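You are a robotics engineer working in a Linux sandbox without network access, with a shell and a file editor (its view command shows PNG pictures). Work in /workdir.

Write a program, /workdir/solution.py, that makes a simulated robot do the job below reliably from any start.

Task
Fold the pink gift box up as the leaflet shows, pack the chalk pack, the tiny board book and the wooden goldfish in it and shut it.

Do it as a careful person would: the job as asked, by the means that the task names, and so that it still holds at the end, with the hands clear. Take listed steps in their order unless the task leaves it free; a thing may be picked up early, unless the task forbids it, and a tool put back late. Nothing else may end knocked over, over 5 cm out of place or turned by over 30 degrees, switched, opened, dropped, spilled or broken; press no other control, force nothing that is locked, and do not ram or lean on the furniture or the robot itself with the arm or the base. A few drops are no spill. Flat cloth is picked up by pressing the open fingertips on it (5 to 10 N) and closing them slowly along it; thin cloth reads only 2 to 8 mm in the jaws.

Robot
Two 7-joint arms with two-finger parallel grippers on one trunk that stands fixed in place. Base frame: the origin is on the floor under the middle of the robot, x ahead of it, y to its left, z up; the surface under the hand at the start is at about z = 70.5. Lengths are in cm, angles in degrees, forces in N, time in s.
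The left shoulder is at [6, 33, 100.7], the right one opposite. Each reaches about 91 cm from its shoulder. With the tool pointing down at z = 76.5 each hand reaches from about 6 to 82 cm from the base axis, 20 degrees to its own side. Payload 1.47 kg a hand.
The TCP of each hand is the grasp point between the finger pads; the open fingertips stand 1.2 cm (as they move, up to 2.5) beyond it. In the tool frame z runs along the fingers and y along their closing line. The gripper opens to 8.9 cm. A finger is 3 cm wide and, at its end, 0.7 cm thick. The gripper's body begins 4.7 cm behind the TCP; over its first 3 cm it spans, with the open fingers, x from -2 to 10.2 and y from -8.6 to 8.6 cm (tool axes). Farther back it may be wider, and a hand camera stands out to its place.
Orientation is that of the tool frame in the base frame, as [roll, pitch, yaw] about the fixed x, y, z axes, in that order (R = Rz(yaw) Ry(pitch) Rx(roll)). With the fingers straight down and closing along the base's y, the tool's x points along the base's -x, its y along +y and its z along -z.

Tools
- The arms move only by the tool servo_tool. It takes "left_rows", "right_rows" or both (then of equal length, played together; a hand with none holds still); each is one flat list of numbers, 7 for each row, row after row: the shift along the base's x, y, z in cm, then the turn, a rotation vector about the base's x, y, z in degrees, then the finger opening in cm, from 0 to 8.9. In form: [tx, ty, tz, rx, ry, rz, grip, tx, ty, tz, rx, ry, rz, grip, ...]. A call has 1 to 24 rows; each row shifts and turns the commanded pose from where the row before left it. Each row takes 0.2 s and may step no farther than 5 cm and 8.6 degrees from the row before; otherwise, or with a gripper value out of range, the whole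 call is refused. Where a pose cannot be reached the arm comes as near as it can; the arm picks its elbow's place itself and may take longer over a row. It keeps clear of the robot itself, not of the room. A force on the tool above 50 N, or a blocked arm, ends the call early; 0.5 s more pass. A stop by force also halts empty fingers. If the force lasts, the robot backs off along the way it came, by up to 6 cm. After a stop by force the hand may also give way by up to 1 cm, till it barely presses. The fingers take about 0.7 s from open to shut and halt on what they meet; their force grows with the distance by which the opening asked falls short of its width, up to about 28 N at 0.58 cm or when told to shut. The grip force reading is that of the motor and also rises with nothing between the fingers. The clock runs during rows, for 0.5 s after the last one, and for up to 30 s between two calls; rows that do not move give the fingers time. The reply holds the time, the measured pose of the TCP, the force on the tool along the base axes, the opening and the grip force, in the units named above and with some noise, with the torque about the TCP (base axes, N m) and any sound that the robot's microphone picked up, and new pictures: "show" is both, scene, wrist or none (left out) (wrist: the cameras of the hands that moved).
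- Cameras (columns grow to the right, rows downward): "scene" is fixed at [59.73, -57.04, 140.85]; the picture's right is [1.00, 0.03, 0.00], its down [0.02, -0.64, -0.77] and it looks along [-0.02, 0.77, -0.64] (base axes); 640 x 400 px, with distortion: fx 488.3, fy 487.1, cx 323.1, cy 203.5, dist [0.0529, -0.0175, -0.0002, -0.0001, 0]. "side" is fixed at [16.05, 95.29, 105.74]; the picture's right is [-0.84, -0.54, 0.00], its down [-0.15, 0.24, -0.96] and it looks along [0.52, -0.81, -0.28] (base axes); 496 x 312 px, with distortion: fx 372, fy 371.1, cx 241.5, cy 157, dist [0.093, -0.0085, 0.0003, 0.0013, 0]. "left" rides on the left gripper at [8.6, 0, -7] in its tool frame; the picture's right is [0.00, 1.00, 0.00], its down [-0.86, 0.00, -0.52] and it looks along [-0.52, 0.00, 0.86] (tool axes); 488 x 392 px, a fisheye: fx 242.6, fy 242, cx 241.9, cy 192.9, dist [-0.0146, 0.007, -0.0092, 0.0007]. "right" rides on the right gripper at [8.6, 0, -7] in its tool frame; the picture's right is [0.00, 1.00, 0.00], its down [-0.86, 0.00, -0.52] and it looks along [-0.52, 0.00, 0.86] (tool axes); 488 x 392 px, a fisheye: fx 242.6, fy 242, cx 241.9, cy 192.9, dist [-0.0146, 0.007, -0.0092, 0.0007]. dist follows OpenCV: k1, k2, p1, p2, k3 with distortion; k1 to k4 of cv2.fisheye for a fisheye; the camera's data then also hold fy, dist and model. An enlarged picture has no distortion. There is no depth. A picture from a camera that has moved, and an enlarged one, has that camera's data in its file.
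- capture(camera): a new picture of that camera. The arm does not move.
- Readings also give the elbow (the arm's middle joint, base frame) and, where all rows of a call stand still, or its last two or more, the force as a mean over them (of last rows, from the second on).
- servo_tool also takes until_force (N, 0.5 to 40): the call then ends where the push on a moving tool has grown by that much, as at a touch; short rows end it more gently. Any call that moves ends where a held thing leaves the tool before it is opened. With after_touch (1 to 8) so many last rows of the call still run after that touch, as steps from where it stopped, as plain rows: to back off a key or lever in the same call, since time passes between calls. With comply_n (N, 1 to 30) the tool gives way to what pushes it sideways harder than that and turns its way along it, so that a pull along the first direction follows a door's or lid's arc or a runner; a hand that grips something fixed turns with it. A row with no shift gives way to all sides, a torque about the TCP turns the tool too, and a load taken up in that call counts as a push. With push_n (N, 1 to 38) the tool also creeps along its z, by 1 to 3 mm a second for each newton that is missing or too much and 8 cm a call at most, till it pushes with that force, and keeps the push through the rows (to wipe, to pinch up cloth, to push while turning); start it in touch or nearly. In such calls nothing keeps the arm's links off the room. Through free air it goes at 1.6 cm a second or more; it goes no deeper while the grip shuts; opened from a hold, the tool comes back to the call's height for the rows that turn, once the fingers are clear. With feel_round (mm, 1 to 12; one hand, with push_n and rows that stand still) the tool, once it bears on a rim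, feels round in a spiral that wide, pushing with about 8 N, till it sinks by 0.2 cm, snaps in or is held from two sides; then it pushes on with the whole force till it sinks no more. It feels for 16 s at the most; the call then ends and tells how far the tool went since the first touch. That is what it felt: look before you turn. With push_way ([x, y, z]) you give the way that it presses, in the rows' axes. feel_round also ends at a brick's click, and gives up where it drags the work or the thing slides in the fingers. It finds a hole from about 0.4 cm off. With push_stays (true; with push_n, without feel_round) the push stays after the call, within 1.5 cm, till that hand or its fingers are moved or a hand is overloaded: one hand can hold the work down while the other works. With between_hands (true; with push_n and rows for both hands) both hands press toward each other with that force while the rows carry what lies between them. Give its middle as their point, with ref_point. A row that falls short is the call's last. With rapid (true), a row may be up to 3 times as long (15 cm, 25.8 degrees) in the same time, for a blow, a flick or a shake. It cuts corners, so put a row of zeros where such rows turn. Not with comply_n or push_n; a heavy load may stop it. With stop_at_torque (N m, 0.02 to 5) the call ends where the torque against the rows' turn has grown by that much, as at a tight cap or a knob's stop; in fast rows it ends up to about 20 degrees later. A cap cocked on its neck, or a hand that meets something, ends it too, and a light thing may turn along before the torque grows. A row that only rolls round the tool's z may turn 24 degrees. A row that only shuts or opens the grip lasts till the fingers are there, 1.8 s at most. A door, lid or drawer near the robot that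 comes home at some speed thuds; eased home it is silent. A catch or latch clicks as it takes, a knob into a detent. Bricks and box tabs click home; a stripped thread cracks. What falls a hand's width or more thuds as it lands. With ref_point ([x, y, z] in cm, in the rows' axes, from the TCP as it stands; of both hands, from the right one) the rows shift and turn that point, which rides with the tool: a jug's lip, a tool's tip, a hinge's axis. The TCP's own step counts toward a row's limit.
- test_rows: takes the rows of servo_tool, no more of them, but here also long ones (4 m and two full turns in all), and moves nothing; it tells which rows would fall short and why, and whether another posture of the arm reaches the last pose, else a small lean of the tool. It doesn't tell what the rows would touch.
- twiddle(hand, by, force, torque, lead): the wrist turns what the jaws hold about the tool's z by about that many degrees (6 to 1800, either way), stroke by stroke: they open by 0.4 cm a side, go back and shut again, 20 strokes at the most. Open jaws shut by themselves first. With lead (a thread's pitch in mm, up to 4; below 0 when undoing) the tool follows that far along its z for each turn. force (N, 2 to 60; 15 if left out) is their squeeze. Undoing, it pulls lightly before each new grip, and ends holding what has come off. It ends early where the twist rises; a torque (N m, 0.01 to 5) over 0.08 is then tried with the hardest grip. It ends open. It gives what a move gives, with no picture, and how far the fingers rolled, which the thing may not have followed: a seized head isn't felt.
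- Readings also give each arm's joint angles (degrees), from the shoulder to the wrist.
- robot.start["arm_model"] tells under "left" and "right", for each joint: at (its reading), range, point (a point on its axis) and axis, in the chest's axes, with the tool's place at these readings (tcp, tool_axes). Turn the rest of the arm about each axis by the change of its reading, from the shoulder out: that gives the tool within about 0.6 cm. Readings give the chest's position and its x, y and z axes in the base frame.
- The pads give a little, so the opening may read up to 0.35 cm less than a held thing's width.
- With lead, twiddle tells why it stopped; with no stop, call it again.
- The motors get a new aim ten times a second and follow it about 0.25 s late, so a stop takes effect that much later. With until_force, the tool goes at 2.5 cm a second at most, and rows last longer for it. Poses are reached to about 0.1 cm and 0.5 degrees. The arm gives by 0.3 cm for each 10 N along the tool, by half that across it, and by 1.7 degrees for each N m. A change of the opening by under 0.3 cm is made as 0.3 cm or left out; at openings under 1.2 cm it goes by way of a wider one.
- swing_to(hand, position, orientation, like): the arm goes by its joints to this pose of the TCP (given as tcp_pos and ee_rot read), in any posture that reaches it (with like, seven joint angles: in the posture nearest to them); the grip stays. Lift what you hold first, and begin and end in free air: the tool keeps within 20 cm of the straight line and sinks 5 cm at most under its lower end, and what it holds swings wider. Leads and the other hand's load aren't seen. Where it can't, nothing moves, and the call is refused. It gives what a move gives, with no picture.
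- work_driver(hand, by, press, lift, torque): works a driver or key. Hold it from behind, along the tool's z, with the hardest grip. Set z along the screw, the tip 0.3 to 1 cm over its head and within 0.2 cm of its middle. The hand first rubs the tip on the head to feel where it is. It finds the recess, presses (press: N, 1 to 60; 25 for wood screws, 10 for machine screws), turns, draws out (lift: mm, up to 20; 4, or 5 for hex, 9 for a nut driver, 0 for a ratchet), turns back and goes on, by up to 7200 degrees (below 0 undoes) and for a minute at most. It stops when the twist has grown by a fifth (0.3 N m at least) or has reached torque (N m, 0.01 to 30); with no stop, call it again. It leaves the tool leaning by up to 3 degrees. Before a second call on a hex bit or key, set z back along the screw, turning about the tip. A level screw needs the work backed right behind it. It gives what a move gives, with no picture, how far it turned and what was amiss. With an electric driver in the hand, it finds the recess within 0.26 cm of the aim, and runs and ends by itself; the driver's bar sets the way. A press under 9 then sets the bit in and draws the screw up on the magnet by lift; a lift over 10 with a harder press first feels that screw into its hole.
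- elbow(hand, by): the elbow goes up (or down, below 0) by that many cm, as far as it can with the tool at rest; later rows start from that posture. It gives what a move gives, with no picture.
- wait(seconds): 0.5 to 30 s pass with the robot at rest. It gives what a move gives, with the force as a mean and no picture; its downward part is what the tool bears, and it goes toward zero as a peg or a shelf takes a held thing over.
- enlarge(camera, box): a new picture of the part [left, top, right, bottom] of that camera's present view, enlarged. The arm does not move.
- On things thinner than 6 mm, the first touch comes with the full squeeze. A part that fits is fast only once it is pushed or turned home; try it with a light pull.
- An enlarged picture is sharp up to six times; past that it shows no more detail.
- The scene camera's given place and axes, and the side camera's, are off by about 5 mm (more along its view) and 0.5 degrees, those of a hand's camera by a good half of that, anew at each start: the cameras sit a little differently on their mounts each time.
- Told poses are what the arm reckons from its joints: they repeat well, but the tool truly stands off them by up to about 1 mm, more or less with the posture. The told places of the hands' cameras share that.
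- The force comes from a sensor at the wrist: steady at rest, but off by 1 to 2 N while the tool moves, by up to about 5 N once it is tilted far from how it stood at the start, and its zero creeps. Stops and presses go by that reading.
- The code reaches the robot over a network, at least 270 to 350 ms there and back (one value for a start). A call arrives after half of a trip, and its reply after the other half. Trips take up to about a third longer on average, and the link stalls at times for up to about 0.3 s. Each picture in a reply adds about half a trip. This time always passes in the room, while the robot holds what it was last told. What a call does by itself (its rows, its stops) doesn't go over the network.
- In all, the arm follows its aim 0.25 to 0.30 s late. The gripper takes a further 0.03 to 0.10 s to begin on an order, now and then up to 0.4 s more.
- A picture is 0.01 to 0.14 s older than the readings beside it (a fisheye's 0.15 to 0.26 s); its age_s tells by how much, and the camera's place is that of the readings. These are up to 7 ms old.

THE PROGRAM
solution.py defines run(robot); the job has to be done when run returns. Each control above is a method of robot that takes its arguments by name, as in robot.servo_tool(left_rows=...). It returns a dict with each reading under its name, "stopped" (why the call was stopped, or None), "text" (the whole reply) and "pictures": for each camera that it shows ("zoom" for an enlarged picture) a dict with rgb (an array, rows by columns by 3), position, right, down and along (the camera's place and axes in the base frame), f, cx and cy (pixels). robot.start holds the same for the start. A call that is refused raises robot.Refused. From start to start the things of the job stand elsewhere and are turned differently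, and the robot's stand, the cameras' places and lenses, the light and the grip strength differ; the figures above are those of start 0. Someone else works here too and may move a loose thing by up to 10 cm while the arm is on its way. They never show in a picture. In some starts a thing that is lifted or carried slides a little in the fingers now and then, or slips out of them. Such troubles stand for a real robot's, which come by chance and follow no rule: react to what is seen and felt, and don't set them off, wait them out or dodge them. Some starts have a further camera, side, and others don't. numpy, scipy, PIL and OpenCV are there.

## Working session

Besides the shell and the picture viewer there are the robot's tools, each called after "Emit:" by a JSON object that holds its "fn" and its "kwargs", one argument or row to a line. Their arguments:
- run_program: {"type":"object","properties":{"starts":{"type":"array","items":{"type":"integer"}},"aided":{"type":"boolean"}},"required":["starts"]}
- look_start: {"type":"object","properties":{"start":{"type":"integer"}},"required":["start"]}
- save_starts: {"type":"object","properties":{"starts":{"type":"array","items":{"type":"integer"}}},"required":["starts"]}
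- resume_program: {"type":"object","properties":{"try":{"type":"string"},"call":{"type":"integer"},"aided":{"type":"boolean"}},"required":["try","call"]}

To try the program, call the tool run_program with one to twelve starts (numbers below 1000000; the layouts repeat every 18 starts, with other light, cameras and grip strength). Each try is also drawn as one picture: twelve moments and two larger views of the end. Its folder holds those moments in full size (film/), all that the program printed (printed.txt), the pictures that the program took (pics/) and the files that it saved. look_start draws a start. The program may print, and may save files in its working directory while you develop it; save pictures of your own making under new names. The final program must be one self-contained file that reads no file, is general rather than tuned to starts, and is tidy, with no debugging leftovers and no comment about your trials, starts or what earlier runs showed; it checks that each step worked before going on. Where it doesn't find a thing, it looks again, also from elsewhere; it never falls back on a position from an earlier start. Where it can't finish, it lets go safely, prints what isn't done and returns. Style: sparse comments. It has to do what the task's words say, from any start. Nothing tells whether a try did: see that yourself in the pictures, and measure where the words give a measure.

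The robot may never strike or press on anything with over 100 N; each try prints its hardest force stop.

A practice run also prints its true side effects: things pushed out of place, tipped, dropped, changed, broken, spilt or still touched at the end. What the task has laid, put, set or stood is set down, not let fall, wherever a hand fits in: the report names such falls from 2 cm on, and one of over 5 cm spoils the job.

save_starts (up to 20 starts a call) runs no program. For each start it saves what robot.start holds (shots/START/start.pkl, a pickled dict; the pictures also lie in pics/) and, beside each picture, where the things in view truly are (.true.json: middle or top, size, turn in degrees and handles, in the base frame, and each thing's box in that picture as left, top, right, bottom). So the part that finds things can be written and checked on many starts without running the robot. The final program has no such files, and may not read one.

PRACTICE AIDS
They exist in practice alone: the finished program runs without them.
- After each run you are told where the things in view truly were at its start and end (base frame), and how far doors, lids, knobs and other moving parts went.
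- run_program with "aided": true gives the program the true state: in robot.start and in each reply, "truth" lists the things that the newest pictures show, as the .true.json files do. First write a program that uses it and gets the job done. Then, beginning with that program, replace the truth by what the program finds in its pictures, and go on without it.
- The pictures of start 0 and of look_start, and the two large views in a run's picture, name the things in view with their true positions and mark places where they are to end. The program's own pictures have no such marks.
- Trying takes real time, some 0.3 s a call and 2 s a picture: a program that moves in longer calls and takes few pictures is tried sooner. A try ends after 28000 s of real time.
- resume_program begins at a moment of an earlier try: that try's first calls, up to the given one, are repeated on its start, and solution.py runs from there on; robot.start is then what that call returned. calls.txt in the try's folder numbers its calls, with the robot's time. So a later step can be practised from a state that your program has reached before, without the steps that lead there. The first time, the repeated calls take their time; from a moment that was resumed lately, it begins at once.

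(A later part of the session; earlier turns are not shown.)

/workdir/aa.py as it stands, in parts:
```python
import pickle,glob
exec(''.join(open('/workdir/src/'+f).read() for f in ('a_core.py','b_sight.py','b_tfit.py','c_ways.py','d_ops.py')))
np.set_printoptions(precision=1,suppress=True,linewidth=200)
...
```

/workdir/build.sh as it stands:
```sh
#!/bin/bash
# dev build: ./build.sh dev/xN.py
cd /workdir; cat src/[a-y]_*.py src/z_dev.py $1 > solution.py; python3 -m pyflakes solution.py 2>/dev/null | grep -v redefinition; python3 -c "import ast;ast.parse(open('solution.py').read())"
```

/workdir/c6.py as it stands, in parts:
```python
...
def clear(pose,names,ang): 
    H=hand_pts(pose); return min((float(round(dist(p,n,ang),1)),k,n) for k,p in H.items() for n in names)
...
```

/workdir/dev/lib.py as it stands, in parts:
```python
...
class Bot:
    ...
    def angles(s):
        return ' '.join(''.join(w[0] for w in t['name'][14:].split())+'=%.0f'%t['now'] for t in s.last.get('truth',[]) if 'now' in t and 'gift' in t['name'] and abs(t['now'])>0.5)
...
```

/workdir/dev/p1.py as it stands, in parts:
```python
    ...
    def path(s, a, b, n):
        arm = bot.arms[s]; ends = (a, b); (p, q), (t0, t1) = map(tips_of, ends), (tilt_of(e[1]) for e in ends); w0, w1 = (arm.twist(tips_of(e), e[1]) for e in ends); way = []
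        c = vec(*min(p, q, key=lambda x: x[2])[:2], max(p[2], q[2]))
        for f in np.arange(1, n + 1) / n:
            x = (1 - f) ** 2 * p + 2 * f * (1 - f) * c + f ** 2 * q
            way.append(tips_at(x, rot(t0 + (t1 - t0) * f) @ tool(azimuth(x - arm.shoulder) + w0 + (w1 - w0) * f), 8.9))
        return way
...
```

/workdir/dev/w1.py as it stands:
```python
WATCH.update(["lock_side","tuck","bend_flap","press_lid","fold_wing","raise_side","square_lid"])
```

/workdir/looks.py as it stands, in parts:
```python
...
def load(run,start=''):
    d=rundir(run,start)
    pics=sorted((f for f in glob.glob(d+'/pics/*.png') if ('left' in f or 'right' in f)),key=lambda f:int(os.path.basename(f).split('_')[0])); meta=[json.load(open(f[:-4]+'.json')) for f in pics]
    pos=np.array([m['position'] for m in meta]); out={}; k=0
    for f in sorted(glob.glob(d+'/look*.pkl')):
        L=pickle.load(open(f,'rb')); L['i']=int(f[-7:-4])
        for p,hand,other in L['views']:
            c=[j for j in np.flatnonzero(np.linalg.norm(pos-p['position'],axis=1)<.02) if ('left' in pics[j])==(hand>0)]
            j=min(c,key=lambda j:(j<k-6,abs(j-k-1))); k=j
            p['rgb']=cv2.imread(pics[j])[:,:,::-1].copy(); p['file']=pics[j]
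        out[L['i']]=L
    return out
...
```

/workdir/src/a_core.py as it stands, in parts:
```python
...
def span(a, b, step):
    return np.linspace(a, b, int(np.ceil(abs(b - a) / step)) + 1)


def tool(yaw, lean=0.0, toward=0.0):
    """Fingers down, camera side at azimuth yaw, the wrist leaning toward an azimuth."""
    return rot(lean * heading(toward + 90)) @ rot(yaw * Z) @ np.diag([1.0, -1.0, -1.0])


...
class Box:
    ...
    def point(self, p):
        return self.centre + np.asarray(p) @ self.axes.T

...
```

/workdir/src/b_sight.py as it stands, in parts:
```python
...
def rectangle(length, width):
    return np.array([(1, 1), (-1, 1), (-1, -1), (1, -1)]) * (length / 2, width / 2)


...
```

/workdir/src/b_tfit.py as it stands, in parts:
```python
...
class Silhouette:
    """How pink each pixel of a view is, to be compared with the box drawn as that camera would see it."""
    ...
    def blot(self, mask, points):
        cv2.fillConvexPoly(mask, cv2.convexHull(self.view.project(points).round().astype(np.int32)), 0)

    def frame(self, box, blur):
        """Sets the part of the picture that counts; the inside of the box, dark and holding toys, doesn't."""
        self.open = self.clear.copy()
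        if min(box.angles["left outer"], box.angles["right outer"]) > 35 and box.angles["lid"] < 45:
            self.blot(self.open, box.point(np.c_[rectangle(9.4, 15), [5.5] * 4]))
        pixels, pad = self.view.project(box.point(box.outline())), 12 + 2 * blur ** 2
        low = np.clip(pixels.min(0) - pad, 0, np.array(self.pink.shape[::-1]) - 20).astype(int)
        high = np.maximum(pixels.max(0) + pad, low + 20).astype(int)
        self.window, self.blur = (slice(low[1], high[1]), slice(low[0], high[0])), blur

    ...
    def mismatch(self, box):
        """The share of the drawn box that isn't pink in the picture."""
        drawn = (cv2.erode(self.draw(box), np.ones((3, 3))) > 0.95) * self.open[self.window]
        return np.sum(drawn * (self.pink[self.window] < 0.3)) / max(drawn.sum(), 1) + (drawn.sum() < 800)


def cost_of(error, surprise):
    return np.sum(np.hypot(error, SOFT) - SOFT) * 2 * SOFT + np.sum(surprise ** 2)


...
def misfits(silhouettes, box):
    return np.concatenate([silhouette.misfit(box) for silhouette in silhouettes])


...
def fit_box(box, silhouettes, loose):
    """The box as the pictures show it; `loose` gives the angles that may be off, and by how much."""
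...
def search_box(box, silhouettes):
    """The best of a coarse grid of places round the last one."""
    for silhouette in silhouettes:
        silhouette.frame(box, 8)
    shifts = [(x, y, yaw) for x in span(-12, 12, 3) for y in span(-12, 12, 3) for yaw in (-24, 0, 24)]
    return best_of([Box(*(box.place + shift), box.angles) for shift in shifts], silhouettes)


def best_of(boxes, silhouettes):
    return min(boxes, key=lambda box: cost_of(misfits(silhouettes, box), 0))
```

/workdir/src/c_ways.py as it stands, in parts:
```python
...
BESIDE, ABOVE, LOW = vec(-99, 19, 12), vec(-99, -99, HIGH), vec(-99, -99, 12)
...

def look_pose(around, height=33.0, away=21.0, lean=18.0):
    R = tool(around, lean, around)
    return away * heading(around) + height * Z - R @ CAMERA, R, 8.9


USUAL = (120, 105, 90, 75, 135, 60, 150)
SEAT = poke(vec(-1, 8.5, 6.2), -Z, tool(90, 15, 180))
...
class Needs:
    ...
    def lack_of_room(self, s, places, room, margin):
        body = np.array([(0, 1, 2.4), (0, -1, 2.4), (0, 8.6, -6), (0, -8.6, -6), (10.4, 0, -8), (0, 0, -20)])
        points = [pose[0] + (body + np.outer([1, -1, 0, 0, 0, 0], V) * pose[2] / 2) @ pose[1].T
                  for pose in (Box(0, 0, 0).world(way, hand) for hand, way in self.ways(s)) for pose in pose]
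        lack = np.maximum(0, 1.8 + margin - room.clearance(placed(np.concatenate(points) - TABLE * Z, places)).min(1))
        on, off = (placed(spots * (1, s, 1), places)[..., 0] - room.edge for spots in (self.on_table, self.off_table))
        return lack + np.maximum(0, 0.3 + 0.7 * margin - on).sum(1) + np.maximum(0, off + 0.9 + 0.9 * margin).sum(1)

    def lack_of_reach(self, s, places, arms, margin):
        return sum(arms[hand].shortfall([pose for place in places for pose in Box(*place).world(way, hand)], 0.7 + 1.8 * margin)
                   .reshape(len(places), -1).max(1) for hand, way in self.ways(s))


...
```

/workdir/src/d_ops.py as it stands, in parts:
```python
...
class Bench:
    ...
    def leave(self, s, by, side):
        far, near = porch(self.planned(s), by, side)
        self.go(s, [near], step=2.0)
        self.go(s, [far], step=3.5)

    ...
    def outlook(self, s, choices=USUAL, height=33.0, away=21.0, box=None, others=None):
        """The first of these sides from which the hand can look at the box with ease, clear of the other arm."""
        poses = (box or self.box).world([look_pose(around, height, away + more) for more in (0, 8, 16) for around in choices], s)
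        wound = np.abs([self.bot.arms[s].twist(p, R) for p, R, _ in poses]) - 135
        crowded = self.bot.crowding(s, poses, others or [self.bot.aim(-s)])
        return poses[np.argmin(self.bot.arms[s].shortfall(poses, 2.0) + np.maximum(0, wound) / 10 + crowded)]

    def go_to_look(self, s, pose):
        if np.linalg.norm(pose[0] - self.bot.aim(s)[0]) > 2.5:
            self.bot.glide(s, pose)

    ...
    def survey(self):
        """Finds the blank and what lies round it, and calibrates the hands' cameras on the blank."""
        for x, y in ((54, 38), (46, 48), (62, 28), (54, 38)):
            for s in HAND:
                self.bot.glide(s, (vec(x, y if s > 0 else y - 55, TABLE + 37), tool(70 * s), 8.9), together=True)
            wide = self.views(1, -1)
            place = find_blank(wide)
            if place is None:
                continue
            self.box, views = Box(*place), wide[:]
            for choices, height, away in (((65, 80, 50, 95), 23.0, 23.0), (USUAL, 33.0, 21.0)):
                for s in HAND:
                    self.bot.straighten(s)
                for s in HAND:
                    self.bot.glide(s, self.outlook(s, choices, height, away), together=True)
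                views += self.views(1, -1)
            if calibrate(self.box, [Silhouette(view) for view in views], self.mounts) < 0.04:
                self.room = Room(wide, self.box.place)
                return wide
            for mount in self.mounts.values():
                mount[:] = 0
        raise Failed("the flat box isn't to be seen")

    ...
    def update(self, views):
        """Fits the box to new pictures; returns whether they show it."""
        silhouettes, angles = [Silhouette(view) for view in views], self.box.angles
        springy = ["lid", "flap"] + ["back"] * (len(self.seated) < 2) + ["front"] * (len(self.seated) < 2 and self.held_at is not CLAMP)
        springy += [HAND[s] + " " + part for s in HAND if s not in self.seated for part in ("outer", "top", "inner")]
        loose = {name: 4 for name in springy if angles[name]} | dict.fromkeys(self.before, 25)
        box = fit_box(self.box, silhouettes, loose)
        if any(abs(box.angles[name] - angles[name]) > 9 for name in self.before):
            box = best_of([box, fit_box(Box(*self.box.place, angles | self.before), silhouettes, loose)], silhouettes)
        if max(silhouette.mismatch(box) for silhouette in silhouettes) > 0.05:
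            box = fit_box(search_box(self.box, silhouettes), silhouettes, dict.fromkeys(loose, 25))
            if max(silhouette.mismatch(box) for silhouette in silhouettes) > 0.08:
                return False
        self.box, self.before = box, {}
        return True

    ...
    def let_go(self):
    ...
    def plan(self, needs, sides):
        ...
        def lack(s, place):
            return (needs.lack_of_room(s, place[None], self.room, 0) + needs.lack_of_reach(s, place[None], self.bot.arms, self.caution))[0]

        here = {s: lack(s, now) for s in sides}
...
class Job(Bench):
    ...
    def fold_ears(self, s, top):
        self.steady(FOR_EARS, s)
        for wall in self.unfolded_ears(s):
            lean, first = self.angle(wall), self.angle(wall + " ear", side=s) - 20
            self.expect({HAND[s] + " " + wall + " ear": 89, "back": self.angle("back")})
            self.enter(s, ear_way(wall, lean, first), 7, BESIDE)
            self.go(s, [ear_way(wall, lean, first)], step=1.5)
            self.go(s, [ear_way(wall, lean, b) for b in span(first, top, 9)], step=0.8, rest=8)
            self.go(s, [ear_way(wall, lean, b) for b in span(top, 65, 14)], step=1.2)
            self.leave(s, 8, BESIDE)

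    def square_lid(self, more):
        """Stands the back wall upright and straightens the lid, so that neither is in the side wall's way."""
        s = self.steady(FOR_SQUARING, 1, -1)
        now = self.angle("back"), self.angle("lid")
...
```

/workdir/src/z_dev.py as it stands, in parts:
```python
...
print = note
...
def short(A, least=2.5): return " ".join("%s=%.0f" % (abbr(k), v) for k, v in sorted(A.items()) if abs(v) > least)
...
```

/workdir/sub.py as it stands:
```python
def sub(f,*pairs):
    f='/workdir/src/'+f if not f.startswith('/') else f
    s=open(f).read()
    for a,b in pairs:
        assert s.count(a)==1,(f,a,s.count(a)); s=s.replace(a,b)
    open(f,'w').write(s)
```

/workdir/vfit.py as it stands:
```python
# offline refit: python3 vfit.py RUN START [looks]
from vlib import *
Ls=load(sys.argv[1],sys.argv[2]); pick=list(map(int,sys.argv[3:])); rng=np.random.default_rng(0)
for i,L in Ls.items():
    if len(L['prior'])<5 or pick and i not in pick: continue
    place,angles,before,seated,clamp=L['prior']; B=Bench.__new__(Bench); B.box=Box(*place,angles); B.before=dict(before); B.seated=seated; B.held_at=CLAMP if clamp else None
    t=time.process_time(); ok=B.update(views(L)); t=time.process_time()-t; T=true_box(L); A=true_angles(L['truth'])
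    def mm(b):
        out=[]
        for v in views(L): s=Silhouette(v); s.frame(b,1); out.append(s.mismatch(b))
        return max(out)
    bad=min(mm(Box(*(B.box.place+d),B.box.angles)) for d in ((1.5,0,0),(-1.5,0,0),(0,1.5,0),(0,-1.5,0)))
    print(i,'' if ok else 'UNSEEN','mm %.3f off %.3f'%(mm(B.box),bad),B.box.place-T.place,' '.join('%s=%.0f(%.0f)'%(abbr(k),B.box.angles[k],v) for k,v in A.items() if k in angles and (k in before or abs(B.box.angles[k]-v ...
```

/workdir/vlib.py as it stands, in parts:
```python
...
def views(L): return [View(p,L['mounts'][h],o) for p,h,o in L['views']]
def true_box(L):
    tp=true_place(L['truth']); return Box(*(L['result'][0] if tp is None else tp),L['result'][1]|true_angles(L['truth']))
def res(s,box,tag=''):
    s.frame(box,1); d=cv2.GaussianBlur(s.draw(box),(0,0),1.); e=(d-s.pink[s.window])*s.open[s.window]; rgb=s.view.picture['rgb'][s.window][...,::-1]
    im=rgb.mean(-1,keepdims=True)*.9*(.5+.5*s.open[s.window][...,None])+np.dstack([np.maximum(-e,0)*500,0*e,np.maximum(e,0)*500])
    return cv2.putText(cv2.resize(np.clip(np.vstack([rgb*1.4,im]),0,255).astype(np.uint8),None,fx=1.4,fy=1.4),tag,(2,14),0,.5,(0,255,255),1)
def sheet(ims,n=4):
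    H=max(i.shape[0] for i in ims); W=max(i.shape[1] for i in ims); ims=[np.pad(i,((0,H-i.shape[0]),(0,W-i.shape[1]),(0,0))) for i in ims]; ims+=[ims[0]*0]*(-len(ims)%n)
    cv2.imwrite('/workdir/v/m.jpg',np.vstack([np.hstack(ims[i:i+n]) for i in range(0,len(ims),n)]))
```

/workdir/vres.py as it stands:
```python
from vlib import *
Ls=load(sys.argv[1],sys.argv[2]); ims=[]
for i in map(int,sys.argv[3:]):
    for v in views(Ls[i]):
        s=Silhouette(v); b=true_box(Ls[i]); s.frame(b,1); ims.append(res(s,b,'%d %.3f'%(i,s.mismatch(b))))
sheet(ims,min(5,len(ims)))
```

```bash
cd /workdir; OMP_NUM_THREADS=1 python3 vfit.py 059 3 | cut -c1-140
```

```text
1  mm 0.000 off 0.008 [ 0.15  0.14 -0.26]  0.1s
2  mm 0.000 off 0.038 [ 0.04  0.1  -0.11]  0.4s
3  mm 0.000 off 0.010 [ 0.05  0.08 -0.1 ]  0.1s
4  mm 0.000 off 0.037 [ 0.1   0.06 -0.03]  0.3s
5  mm 0.000 off 0.012 [0.1  0.16 0.06]  0.1s
6  mm 0.000 off 0.010 [-0.13  0.21 -0.08] front=82(82) 0.3s
7  mm 0.000 off 0.016 [ 0.05  0.   -0.1 ]  0.1s
8  mm 0.000 off 0.016 [ 0.2   0.06 -0.37]  0.1s
9  mm 0.000 off 0.009 [0.02 0.14 0.12]  0.2s
10  mm 0.000 off 0.010 [ 0.    0.12 -0.25] lid=11(11) 0.3s
11  mm 0.000 off 0.011 [ 0.02  0.2  -0.13]  0.2s
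12  mm 0.000 off 0.012 [0.04 0.15 0.15] back=24(24) lid=18(16) 0.5s
13  mm 0.000 off 0.014 [ 0.1   0.22 -0.11]  0.2s
14  mm 0.000 off 0.009 [ 0.14  0.23 -0.54] back=84(85) lid=22(20) 0.5s
15  mm 0.000 off 0.011 [ 0.12  0.16 -0.28]  0.3s
16  mm 0.000 off 0.012 [ 0.49  0.01 -0.85]  0.2s
17  mm 0.001 off 0.011 [ 0.1   0.29 -0.29] back=70(73) lid=24(18) rfe=90(86) 1.8s
18  mm 0.000 off 0.004 [0.05 0.2  0.07]  0.2s
19  mm 0.000 off 0.026 [-0.02  0.13 -0.45]  0.3s
20  mm 0.000 off 0.025 [0.13 0.25 0.41] back=72(70) lfe=91(86) lbe=86(84) 0.8s
21  mm 0.000 off 0.024 [ 0.09  0.13 -0.21] back=84(83) lid=2(4) 0.5s
22  mm 0.000 off 0.031 [ 0.03  0.1  -0.12]  1.3s
23  mm 0.000 off 0.031 [-0.02  0.06 -0.45] li=93(95) lt=94(85) 1.2s
24  mm 0.000 off 0.010 [ 0.14 -0.03 -0.07]  0.2s
25  mm 0.001 off 0.014 [ 0.02  0.24 -0.02]  0.3s
26  mm 0.015 off 0.198 [ 0.05  0.2  -0.6 ]  1.2s
27  mm 0.000 off 0.072 [ 0.27  0.21 -1.77]  5.3s
28  mm 0.000 off 0.028 [ 0.03  0.13 -0.55]  0.3s
29  mm 0.000 off 0.018 [ 0.03  0.01 -0.04] rbe=83(90) 0.2s
30  mm 0.000 off 0.052 [0.06 0.04 0.13]  0.1s
31  mm 0.000 off 0.119 [ 0.07  0.04 -0.35] rbe=83(90) 0.3s
32  mm 0.000 off 0.051 [0.07 0.07 0.25]  0.2s
33  mm 0.000 off 0.118 [ 0.06  0.06 -0.29] rbe=83(90) 0.3s
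34  mm 0.001 off 0.053 [0.06 0.07 0.34]  0.3s
35  mm 0.074 off 0.136 [0.13 0.12 1.58] rbe=83(90) 3.3s
36  mm 0.000 off 0.052 [0.08 0.06 0.48]  0.2s
37  mm 0.075 off 0.136 [0.14 0.11 1.57] rbe=83(90) 3.1s
38  mm 0.001 off 0.052 [0.07 0.06 0.38]  0.1s
39  mm 0.002 off 0.138 [ 0.04  0.11 -0.37] rbe=83(90) 0.3s
40  mm 0.001 off 0.142 [ 0.06  0.16 -0.01]  0.2s
41  mm 0.001 off 0.141 [ 0.15 -0.23 11.22]  0.4s
42  mm 0.031 off 0.169 [ 0.29 -0.25 10.38]  0.3s
43  mm 0.008 off 0.191 [0.11 0.15 0.02] rw=43(88) 0.7s
44  mm 0.006 off 0.164 [ 0.25 -0.02 -1.4 ]  0.3s
45  mm 0.006 off 0.125 [ 0.11  0.14 -0.14]  0.1s
46  mm 0.003 off 0.073 [0.23 0.11 0.16] rbe=83(90) 0.2s
47  mm 0.005 off 0.094 [ 0.07 -0.09 -0.25] lw=94(93) rbe=83(90) 0.3s
48  mm 0.002 off 0.102 [0.04 0.09 0.07]  0.1s
49  mm 0.009 off 0.068 [ 0.06  0.18 -0.17]  0.1s
50  mm 0.003 off 0.118 [ 0.06  0.09 -0.53] lw=91(85) 0.4s
51  mm 0.021 off 0.135 [ 0.07  0.12 -0.66] lw=91(85) 0.3s
52  mm 0.010 off 0.064 [-0.42 -0.32  5.18]  0.2s
53  mm 0.009 off 0.066 [ 0.01  0.15 -0.22]  0.1s
54  mm 0.005 off 0.113 [ 0.08  0.09 -0.1 ] lw=91(84) 0.3s
55  mm 0.003 off 0.117 [0.04 0.06 0.04] lw=91(84) 0.2s
56  mm 0.001 off 0.116 [0.05 0.08 0.01] lw=91(84) 0.2s
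57  mm 0.003 off 0.114 [ 0.06  0.11 -0.05] lw=91(84) 0.2s
58  mm 0.003 off 0.117 [ 0.05  0.1  -0.  ] lw=91(84) 0.2s
59  mm 0.003 off 0.114 [ 0.05  0.09 -0.04] lw=91(84) 0.3s
```

```bash
cd /workdir; python3 - <<'E'
from looks import *
Ls=load('059','3')
for i in range(26,54): print(i,Ls[i]['n'],[(os.path.basename(p['file']),p.get('n')) for p,h,o in Ls[i]['views']])
E
python3 vres.py 059 3 27 35 41 43 16; cat /tmp/dry_*.txt | cut -c1-200 | grep -v swing | head -150
```

```text
26 223 [('253_right.png', 222)]
27 237 [('267_right.png', 236)]
28 244 [('274_right.png', 243)]
29 253 [('283_left.png', 252)]
30 258 [('288_left.png', 257)]
31 268 [('298_left.png', 267), ('298_right.png', 267)]
32 272 [('302_left.png', 271)]
33 284 [('314_left.png', 283), ('314_right.png', 283)]
34 288 [('318_left.png', 287)]
35 295 [('318_left.png', 294)]
36 300 [('318_left.png', 299)]
37 311 [('318_left.png', 310)]
38 316 [('318_left.png', 315)]
39 320 [('350_right.png', 319), ('350_left.png', 319)]
40 329 [('358_right.png', 327)]
41 332 [('358_right.png', 330)]
42 341 [('358_right.png', 339)]
43 347 [('377_right.png', 346)]
44 358 [('387_right.png', 356)]
45 365 [('394_right.png', 363)]
46 376 [('405_left.png', 374)]
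47 382 [('412_left.png', 381)]
48 395 [('424_right.png', 393)]
49 402 [('431_right.png', 400)]
50 405 [('434_left.png', 403), ('434_right.png', 403)]
51 411 [('441_left.png', 410), ('449_right.png', 410)]
52 420 [('452_right.png', 418)]
53 423 [('452_right.png', 421)]
== 0 [57. 29. 20.] edge 40.5
plan FOR_FRONT 1 [48. 32.  6.] lack [0.] [0.] 0.4s
  plan FOR_BACK 1 [46. 36.  6.] lack [0.] [0.] 0.6s
  plan FOR_EARS -1 [48. 36. -6.] lack [0.] [0.] 0.4s
  plan FOR_EARS 1 [48. 34. 12.] lack [0.] [0.] 0.5s
  plan FOR_SIDE -1 [ 48.  32. -12.] lack [0.] [0.] 0.4s
  plan FOR_PACKING -1 [48. 22.  0.] lack [0.] [0.] 0.6s
  plan FOR_SHUTTING -1 [49. 22. 12.] lack [0.] [0.] 1.2s
END n 229 t 941

== 1 [55. 16. 45.] edge 40.5
plan FOR_FRONT 1 [48. 16. 30.] lack [0.] [0.] 0.4s
  plan FOR_BACK 1 [48. 18. 30.] lack [0.] [0.] 0.6s
  plan FOR_EARS -1 [48. 20.  6.] lack [0.] [0.] 0.5s
  plan FOR_SIDE -1 [48. 26.  6.] lack [0.] [0.] 0.4s
  plan FOR_PACKING -1 [48. 22.  6.] lack [0.] [0.] 0.3s
  plan FOR_SHUTTING 1 [ 49.  22. -12.] lack [0.] [0.] 0.6s
END n 224 t 924

== 2 [50. 26.  5.] edge 35
plan FOR_FRONT 1 [42.5 20.  24. ] lack [0.] [0.] 0.8s
  plan FOR_BACK 1 [42.5 22.  24. ] lack [0.] [0.] 0.6s
  plan FOR_EARS -1 [42.5 24.   6. ] lack [0.] [0.] 0.4s
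  plan FOR_SIDE -1 [42.5 30.   6. ] lack [0.] [0.] 0.4s
  plan FOR_PACKING -1 [42.5 26.   6. ] lack [0.] [0.] 0.4s
END n 224 t 922

== 3 [62. 22. -5.] edge 45
plan FOR_FRONT 1 [52.5 24.   0. ] lack [0.] [0.] 0.4s
  plan FOR_BACK 1 [48.5 30.   0. ] lack [0.] [0.] 0.6s
  plan FOR_EARS -1 [52.5 28.  -6. ] lack [0.] [0.] 0.5s
  plan FOR_EARS 1 [52.5 28.  12. ] lack [0.] [0.] 0.6s
  plan FOR_SIDE -1 [52.5 34.   6. ] lack [0.] [0.] 0.6s
  plan FOR_PACKING -1 [52.5 18.   6. ] lack [0.] [0.] 0.9s
  plan FOR_SHUTTING -1 [53.5 12.  12. ] lack [0.] [0.] 2.1s
END n 233 t 953

== 4 [55. 25. 15.] edge 35
plan FOR_FRONT 1 [42.5 20.  24. ] lack [0.] [0.] 0.7s
  plan FOR_BACK 1 [42.5 22.  24. ] lack [0.] [0.] 0.7s
  plan FOR_EARS -1 [42.5 22.  12. ] lack [0.] [0.] 0.6s
  plan FOR_SIDE -1 [42.5 22.  -6. ] lack [0.] [0.] 0.6s
  plan FOR_FLAP -1 [46.5 22.  -6. ] lack [0.] [0.] 0.5s
END n 224 t 925

== 13 [ 56.  25. -36.] edge 40.5
plan FOR_FRONT 1 [48. 24. -6.] lack [0.] [0.] 0.4s
  plan FOR_BACK 1 [45. 24. -6.] lack [0.] [0.] 0.6s
  plan FOR_EARS -1 [47. 28.  0.] lack [0.] [0.] 0.4s
  plan FOR_SIDE -1 [47. 34.  0.] lack [0.] [0.] 0.5s
  plan FOR_PACKING -1 [47. 22.  0.] lack [0.] [0.] 0.5s
  plan FOR_SHUTTING 1 [ 49.  22. -12.] lack [0.] [0.] 0.4s
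END n 227 t 925

== 14 [58. 35.  2.] edge 40.5
plan FOR_FRONT 1 [48. 34.  6.] lack [0.] [0.] 0.4s
  plan FOR_BACK 1 [44. 38.  6.] lack [0.] [0.] 0.6s
  plan FOR_EARS -1 [48. 36. -6.] lack [0.] [0.] 0.4s
  plan FOR_EARS 1 [48. 34. 12.] lack [0.] [0.] 0.6s
  plan FOR_SIDE -1 [48. 34. -6.] lack [0.] [0.] 0.4s
  plan FOR_PACKING -1 [48. 22.  0.] lack [0.] [0.] 0.7s
  plan FOR_SHUTTING -1 [49. 22. 12.] lack [0.] [0.] 1.0s
END n 230 t 945

== 15 [55. 17. 22.] edge 40.5
plan FOR_FRONT 1 [48. 18.  6.] lack [0.] [0.] 0.4s
  plan FOR_SIDE -1 [48. 24.  6.] lack [0.] [0.] 0.4s
  plan FOR_SHUTTING 1 [ 49.  22. -12.] lack [0.] [0.] 0.6s
END n 212 t 876
fold_front REACH left -0.6
== 16 [46. 30. 10.] edge 35
plan FOR_FRONT 1 [42.5 40.  -6. ] lack [0.] [0.] 0.9s
  plan FOR_EARS 1 [42.5 40.  12. ] lack [0.] [0.] 0.5s
  plan FOR_PACKING -1 [42.5 26.   6. ] lack [0.] [0.] 0.5s
END n 213 t 883

== 17 [ 61.  19. -11.] edge 45
plan FOR_FRONT 1 [52.5 20.   0. ] lack [0.] [0.] 0.6s
  plan FOR_BACK 1 [48.5 22.   0. ] lack [0.] [0.] 0.8s
  plan FOR_EARS -1 [51.5 22.   0. ] lack [0.] [0.] 0.6s
  plan FOR_EARS 1 [52.5 22.   6. ] lack [0.] [0.] 0.7s
  plan FOR_WING -1 [52.5 22.   0. ] lack [0.] [0.] 0.4s
  plan FOR_WING 1 [52.5 22.  12. ] lack [0.] [0.] 0.5s
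  plan FOR_SHUTTING 1 [ 55.5  22.  -24. ] lack [0.] [0.] 1.1s
END n 229 t 934
bend_flap/steady/clamp/pinch/enter/glide/glide REACH left -0.9
== 5 [63. 33.  9.] edge 50
plan FOR_FRONT 1 [54.5 32.  -6. ] lack [0.] [0.] 0.6s
  plan FOR_BACK 1 [51.5 26.  12. ] lack [0.] [0.] 6.8s
  plan FOR_EARS -1 [ 57.5  26.  -12. ] lack [1.3] [0.] 1.4s
  plan FOR_EARS 1 [55.5 32.  18. ] lack [1.2] [0.] 3.4s
  plan FOR_SQUARING 1 [57.5 34.   6. ] lack [0.] [0.] 0.4s
  plan FOR_SIDE -1 [57.5 30.  -6. ] lack [0.] [0.] 0.5s
  plan FOR_PACKING -1 [57.5 20.  24. ] lack [0.] [0.] 1.7s
  plan FOR_WING -1 [57.5 22.  -6. ] lack [0.] [0.] 0.4s
  plan FOR_WING 1 [56.5 20.  12. ] lack [0.] [0.] 2.0s
  plan FOR_SHUTTING 1 [ 58.5  28.  -36. ] lack [2.2] [0.] 4.2s
END n 239 t 964

== 6 [ 58.  26. -22.] edge 45
plan FOR_FRONT 1 [52.5 26.  -6. ] lack [0.] [0.] 0.4s
  plan FOR_BACK 1 [48.5 26.   0. ] lack [0.] [0.] 0.6s
  plan FOR_EARS -1 [ 52.5  30.  -12. ] lack [0.] [0.] 0.6s
  plan FOR_EARS 1 [52.5 28.  12. ] lack [0.] [0.] 0.8s
  plan FOR_SIDE -1 [52.5 28.  -6. ] lack [0.] [0.] 0.6s
  plan FOR_PACKING -1 [51.5 20.   0. ] lack [0.] [0.] 0.6s
  plan FOR_WING 1 [52.5 18.   6. ] lack [0.] [0.] 0.6s
  plan FOR_SHUTTING -1 [53.5 14.  12. ] lack [0.] [0.] 2.2s
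END n 232 t 938

== 7 [ 60.  22. -38.] edge 40.5
plan FOR_FRONT 1 [48. 22.  0.] lack [0.] [0.] 0.6s
  plan FOR_SHUTTING 1 [ 49.  22. -12.] lack [0.] [0.] 0.6s
END n 209 t 867

== 8 [ 57.  32. -16.] edge 40.5
plan FOR_FRONT 1 [48. 32.  0.] lack [0.] [0.] 0.6s
  plan FOR_EARS 1 [48. 32. 12.] lack [0.] [0.] 0.4s
  plan FOR_SIDE -1 [48. 32.  0.] lack [0.] [0.] 0.4s
  plan FOR_PACKING -1 [48. 22.  0.] lack [0.] [0.] 0.5s
  plan FOR_SHUTTING -1 [49. 22. 12.] lack [0.] [0.] 0.6s
END n 215 t 893

== 9 [ 57.  28. -25.] edge 40.5
plan FOR_FRONT 1 [48. 28. -6.] lack [0.] [0.] 0.5s
  plan FOR_BACK 1 [46. 28. -6.] lack [0.] [0.] 0.7s
  plan FOR_EARS -1 [47. 30.  0.] lack [0.] [0.] 0.5s
  plan FOR_SIDE -1 [48. 30. -6.] lack [0.] [0.] 0.5s
  plan FOR_PACKING -1 [48. 22.  0.] lack [0.] [0.] 0.6s
  plan FOR_SHUTTING 1 [ 49.  22. -12.] lack [0.] [0.] 0.5s
END n 225 t 922

== 10 [62. 17. 18.] edge 45
plan FOR_FRONT 1 [52.5 18.   6. ] lack [0.] [0.] 0.5s
  plan FOR_BACK 1 [48.5 18.   6. ] lack [0.] [0.] 0.6s
  plan FOR_EARS -1 [51.5 18.   0. ] lack [0.] [0.] 0.5s
  plan FOR_WING 1 [52.5 18.   6. ] lack [0.] [0.] 0.4s
  plan FOR_SHUTTING 1 [ 54.5  16.  -18. ] lack [0.] [0.] 1.0s
END n 225 t 922

== 11 [60. 20. -2.] edge 45
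plan FOR_FRONT 1 [52.5 22.   0. ] lack [0.] [0.] 0.5s
  plan FOR_BACK 1 [48.5 28.   0. ] lack [0.] [0.] 0.6s
  plan FOR_EARS -1 [52.5 28.  -6. ] lack [0.] [0.] 0.5s
  plan FOR_EARS 1 [52.5 28.  12. ] lack [0.] [0.] 0.4s
  plan FOR_SIDE -1 [52.5 32.   6. ] lack [0.] [0.] 0.4s
  plan FOR_PACKING -1 [52.5 18.   6. ] lack [0.] [0.] 0.7s
  plan FOR_SHUTTING -1 [53.5 12.  12. ] lack [0.] [0.] 1.1s
END n 231 t 936
fold_front/enter REACH left -1.4
```

```bash
cd /workdir; python3 - <<'E'
from sub import sub
sub('/workdir/looks.py',("out={}; k=0","out={}; off=0; num=[int(os.path.basename(f).split('_')[0]) for f in pics]; first=True"),("j=min(c,key=lambda j:(j<k-6,abs(j-k-1))); k=j","j=min(c,key=lambda j:abs(num[j]-p['n']-off)) if not first else c[0]; off=num[j]-p['n']; first=False"))
sub('d_ops.py',("""            return (needs.lack_of_room(s, place[None], self.room, 0) + needs.lack_of_reach(s, place[None], self.bot.arms, self.caution))[0]
""","""            reach = needs.lack_of_reach(s, place[None], self.bot.arms, self.caution)
            return (needs.lack_of_room(s, place[None], self.room, 0) + 3 * reach)[0]
"""))
E
OMP_NUM_THREADS=1 python3 vfit.py 059 3 27 35 37 41 42 43 52 | cut -c1-140; for s in 0 7; do OMP_NUM_THREADS=1 python3 vfit.py 059 $s | cut -c1-140; done; python3 vres.py 059 3 27 43 16 26
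```

```text
27  mm 0.000 off 0.072 [ 0.27  0.21 -1.77]  5.1s
35  mm 0.000 off 0.045 [ 0.03  0.08 -0.08] rbe=83(90) 0.2s
37  mm 0.000 off 0.034 [0.04 0.07 0.02] rbe=83(90) 0.1s
41  mm 0.008 off 0.201 [ 0.1   0.07 -0.29]  0.2s
42  mm 0.009 off 0.219 [ 0.09  0.09 -0.13]  0.1s
43  mm 0.008 off 0.191 [0.11 0.15 0.02] rw=43(88) 0.7s
52  mm 0.005 off 0.074 [0.07 0.17 0.14]  0.1s
1  mm 0.000 off 0.008 [-0.05  0.01 -0.15]  0.2s
2  mm 0.000 off 0.041 [-0.11  0.05 -0.28]  0.5s
3  mm 0.000 off 0.017 [-0.08  0.05 -0.09]  0.2s
4  mm 0.000 off 0.009 [0.07 0.04 0.03] front=80(82) 0.4s
5  mm 0.000 off 0.012 [-0.13 -0.04 -0.19]  0.2s
6  mm 0.000 off 0.014 [-0.08  0.05 -0.15]  0.1s
7  mm 0.000 off 0.009 [-0.02  0.03 -0.12]  0.3s
8  mm 0.000 off 0.010 [-0.05  0.03  0.01] lid=13(13) 0.4s
9  mm 0.000 off 0.015 [-0.09  0.11 -0.  ]  0.2s
10  mm 0.000 off 0.014 [-0.01  0.05 -0.21] back=26(25) lid=15(16) 0.6s
11  mm 0.000 off 0.017 [-0.06  0.06  0.  ]  0.3s
12  mm 0.000 off 0.011 [-0.09  0.07 -0.1 ] back=83(85) lid=27(24) 1.9s
13  mm 0.000 off 0.020 [-0.04  0.11 -0.44]  0.3s
14  mm 0.000 off 0.023 [-0.23 -0.03  0.21]  0.5s
15  mm 0.000 off 0.003 [ 0.05  0.11 -1.04] back=71(73) rfe=92(88) rbe=84(80) 1.1s
16  mm 0.000 off 0.001 [-0.05  0.05 -0.02] rfe=93(88) 0.3s
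17  mm 0.000 off 0.027 [ 0.01 -0.02 -0.54] rfe=93(88) 0.4s
18  mm 0.000 off 0.023 [ 0.01  0.03 -0.35] rfe=93(88) back=72(71) lfe=91(87) lbe=86(84) 1.0s
19  mm 0.000 off 0.023 [-0.04 -0.07 -0.17] rfe=93(88) back=84(82) lid=-0(2) 0.7s
20  mm 0.000 off 0.029 [-0.04  0.04 -0.2 ] rfe=93(88) 1.4s
21  mm 0.000 off 0.026 [-0.   -0.06 -0.29] rfe=93(88) li=50(63) 2.8s
22  mm 0.000 off 0.027 [ 0.01  0.03 -0.68] rfe=93(88) li=63(68) 3.3s
23  mm 0.000 off 0.054 [ 0.    0.04 -0.46] li=68(68) lt=26(28) lo=53(52) 5.8s
24  mm 0.000 off 0.027 [-0.03  0.02 -0.66] rfe=93(88) 0.4s
25  mm 0.000 off 0.054 [0.   0.01 0.19] li=67(68) lt=28(28) lo=53(52) 4.4s
1  mm 0.000 off 0.013 [-0.02 -0.04  0.01]  0.1s
2  mm 0.000 off 0.033 [ 0.04 -0.01 -0.02]  0.2s
3  mm 0.000 off 0.012 [ 0.02 -0.06 -0.  ]  0.1s
4  mm 0.000 off 0.033 [0.07 0.02 0.07]  0.2s
5  mm 0.000 off 0.012 [ 0.01 -0.01 -0.01]  0.1s
6  mm 0.000 off 0.034 [-0.02  0.03 -0.23]  0.2s
7  mm 0.000 off 0.013 [-0.03 -0.03  0.22]  0.1s
8  mm 0.000 off 0.035 [ 0.09  0.07 -0.38]  0.2s
```

```bash
cd /workdir; cat > /tmp/e3.py <<'E'
import sys; sys.path.insert(0,'/workdir')
from sub import sub
sub('b_tfit.py',
('''the inside of the box, dark and holding toys, doesn't."""
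        self.open = self.clear.copy()
        if min(box.angles["left outer"], box.angles["right outer"]) > 35 and box.angles["lid"] < 45:
            self.blot(self.open, box.point(np.c_[rectangle(9.4, 15), [5.5] * 4]))
''','''toys and deep shade inside the box don't."""
        outside, near = np.ones_like(self.clear), np.ones((5, 5))
        if min(box.angles["left outer"], box.angles["right outer"]) > 35 and box.angles["lid"] < 60:
            self.blot(outside, box.point(np.c_[rectangle(9.8, 15.4), [5.5] * 4]))
        patches = cv2.dilate(cv2.erode((self.pink < 0.6) * (1 - outside), near), near, iterations=2)
        self.open = self.clear * (1 - patches)
'''))
sub('c_ways.py',
('''def look_pose(around, height=33.0, away=21.0, lean=18.0):
    R = tool(around, lean, around)
''','''def look_pose(around, height, away, askew):
    R = tool(around - askew, 18, around)
'''),
('USUAL = (120, 105, 90, 75, 135, 60, 150)','USUAL = (120, 105, 90, 135, 60, 150)'))
sub('d_ops.py',
('''[look_pose(around, height, away + more) for more in (0, 8, 16) for around in choices], s)''',
'''[look_pose(around, height, away + more, askew)
                                         for more in (0, 8, 16) for around in choices for askew in (0, 30)], s)'''),
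('''silhouettes) > 0.05:
            box = fit_box(search_box(self.box, silhouettes), silhouettes, dict.fromkeys(loose, 25))
            if max(silhouette.mismatch(box) for silhouette in silhouettes) > 0.08:''','''silhouettes) > 0.025:
            box = best_of([box, fit_box(search_box(self.box, silhouettes), silhouettes, dict.fromkeys(loose, 25))], silhouettes)
            if max(silhouette.mismatch(box) for silhouette in silhouettes) > 0.06:'''),
('self.mounts) < 0.04','self.mounts) < 0.025'),
('''span(top, 65, 14)], step=1.2)
        self.leave(s, 8, BESIDE)

    def back_up''','''span(top, 65, 14)], step=1.2)
        self.leave(s, 8, BESIDE)
        self.go_to_look(s, self.outlook(s))
        self.let_go()

    def back_up'''))
E
python3 /tmp/e3.py; OMP_NUM_THREADS=1 python3 vfit.py 059 3 $(seq 26 55) | cut -c1-140
```

```text
26  mm 0.016 off 0.084 [ 0.05  0.2  -0.54]  0.9s
27  mm 0.059 off 0.050 [-0.67  0.35  4.57]  6.4s
28  mm 0.000 off 0.014 [ 0.02  0.14 -0.58]  0.2s
29  mm 0.000 off 0.013 [ 0.03  0.01 -0.05] rbe=83(90) 0.1s
30  mm 0.001 off 0.025 [0.05 0.01 0.06]  0.1s
31  mm 0.002 off 0.072 [ 0.07  0.04 -0.35] rbe=83(90) 0.3s
32  mm 0.000 off 0.021 [0.06 0.09 0.22]  0.2s
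33  mm 0.002 off 0.069 [ 0.06  0.06 -0.31] rbe=83(90) 0.3s
34  mm 0.000 off 0.024 [0.09 0.05 0.45]  0.2s
35  mm 0.001 off 0.026 [ 0.03  0.07 -0.01] rbe=83(90) 0.2s
36  mm 0.002 off 0.030 [0.06 0.08 0.31]  0.1s
37  mm 0.000 off 0.027 [0.04 0.06 0.03] rbe=83(90) 0.1s
38  mm 0.000 off 0.020 [0.08 0.06 0.29]  0.2s
39  mm 0.000 off 0.087 [ 0.04  0.11 -0.36] rbe=83(90) 0.3s
40  mm 0.001 off 0.085 [ 0.06  0.16 -0.02]  0.2s
41  mm 0.013 off 0.082 [ 0.1   0.08 -0.28]  0.2s
42  mm 0.001 off 0.057 [ 0.08  0.09 -0.05]  0.2s
43  mm 0.006 off 0.050 [0.12 0.16 0.01] rw=92(88) 0.4s
44  mm 0.009 off 0.052 [ 0.24  0.04 -1.1 ]  0.3s
45  mm 0.012 off 0.071 [ 0.08  0.14 -0.12]  0.1s
46  mm 0.001 off 0.044 [0.21 0.08 0.24] rbe=83(90) 0.3s
47  mm 0.002 off 0.051 [ 0.07 -0.09 -0.3 ] lw=94(93) rbe=83(90) 0.4s
48  mm 0.006 off 0.055 [0.04 0.1  0.04]  0.2s
49  mm 0.006 off 0.043 [ 0.04  0.16 -0.03]  0.2s
50  mm 0.001 off 0.076 [ 0.08  0.1  -0.58] lw=91(85) 0.5s
51  mm 0.002 off 0.070 [ 0.08  0.09 -0.26] lw=91(85) 0.2s
52  mm 0.003 off 0.054 [0.05 0.15 0.2 ]  0.1s
53  mm 0.001 off 0.046 [-0.04  0.12 -0.07]  0.1s
54  mm 0.002 off 0.080 [ 0.06  0.1  -0.05] lw=91(84) 0.3s
55  mm 0.005 off 0.075 [0.04 0.09 0.01] lw=91(84) 0.2s
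```

```bash
cd /workdir; cat > /tmp/v1.py <<'E'
from vlib import *
L=load('059','3')[27]; place,angles,before,seated,clamp=L['prior']; print(place,short(angles),before,seated)
sil=[Silhouette(v) for v in views(L)]; box=Box(*place,angles); loose={n:4 for n in ('lid','flap') if angles[n]}|dict.fromkeys(before,25)
b1=fit_box(box,sil,loose); b2=fit_box(Box(*place,angles|before),sil,loose); T=true_box(L); ims=[]
for b in (box,b1,b2,T):
    print(b.place,short(b.angles),cost_of(misfits(sil,b),0),sil[0].mismatch(b))
for b in (box,b1,b2,T): ims.append(res(sil[0],b))
sheet(ims,4)
E
PYTHONPATH=. python3 /tmp/v1.py
```

```text
Traceback (most recent call last):
  File "/tmp/v1.py", line 1, in <module>
    from vlib import *
  File "/workdir/vlib.py", line 1, in <module>
    from looks import *
  File "/workdir/looks.py", line 1, in <module>
    import pickle,cv2,numpy as np,glob,json,os,sys
ModuleNotFoundError: No module named 'cv2'
```

```bash
cd /workdir; cp /tmp/v1.py tv1.py; python3 tv1.py
```

```text
[ 54.    30.1  -11.81] back=89 front=90 lbe=86 lfe=91 li=92 lo=89 lt=85 rbe=83 rfe=88 ri=90 ro=90 rt=90 {'right outer': 50, 'right top': 42, 'right inner': 12} {1, -1}
[ 54.    30.1  -11.81] back=89 front=90 lbe=86 lfe=91 li=92 lo=89 lt=85 rbe=83 rfe=88 ri=90 ro=90 rt=90 751.5379375044902 0.10433309
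[53.45 30.56 -7.49] back=89 front=90 lbe=86 lfe=91 li=92 lo=89 lt=85 rbe=83 rfe=88 ri=76 ro=85 rt=114 363.28550126575743 0.04965358
[53.32 30.25 -7.45] back=89 front=90 lbe=86 lfe=91 li=92 lo=89 lt=85 rbe=83 rfe=88 ri=20 ro=96 rt=65 346.8121944117847 0.046973802
[ 54.    29.9  -12.04] back=89 front=90 lbe=90 lfe=90 li=95 lo=90 lt=85 lid=5 rbe=83 rfe=90 ri=91 ro=91 rt=90 321.137888014283 0.01
```

```bash
cd /workdir; ./build.sh dev/w1.py; (OMP_NUM_THREADS=1 python3 dry.py 3 -c > /tmp/d1.txt 2>&1 &); OMP_NUM_THREADS=1 python3 dry.py 7 -c > /tmp/d2.txt 2>&1; sleep 15; cat /tmp/d1.txt /tmp/d2.txt | grep -v swing | cut -c1-2500
```

```text
== 3 [62. 22. -5.] edge 45
plan FOR_FRONT 1 [52.5 24.   0. ] lack [0.] [0.] 0.6s
  plan FOR_BACK 1 [48.5 30.   0. ] lack [0.] [0.] 0.8s
  plan FOR_EARS -1 [52.5 28.  -6. ] lack [0.] [0.] 0.5s
  plan FOR_EARS 1 [52.5 28.  12. ] lack [0.] [0.] 0.4s
  plan FOR_SIDE -1 [52.5 34.   6. ] lack [0.] [0.] 0.5s
  plan FOR_PACKING -1 [52.5 18.   6. ] lack [0.] [0.] 0.7s
  plan FOR_SHUTTING -1 [53.5 12.  12. ] lack [0.] [0.] 1.7s
END n 233 t 957

== 7 [ 60.  22. -38.] edge 40.5
plan FOR_FRONT 1 [48. 22.  0.] lack [0.] [0.] 0.5s
  plan FOR_SHUTTING 1 [ 49.  22. -12.] lack [0.] [0.] 0.4s
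END n 210 t 870
```

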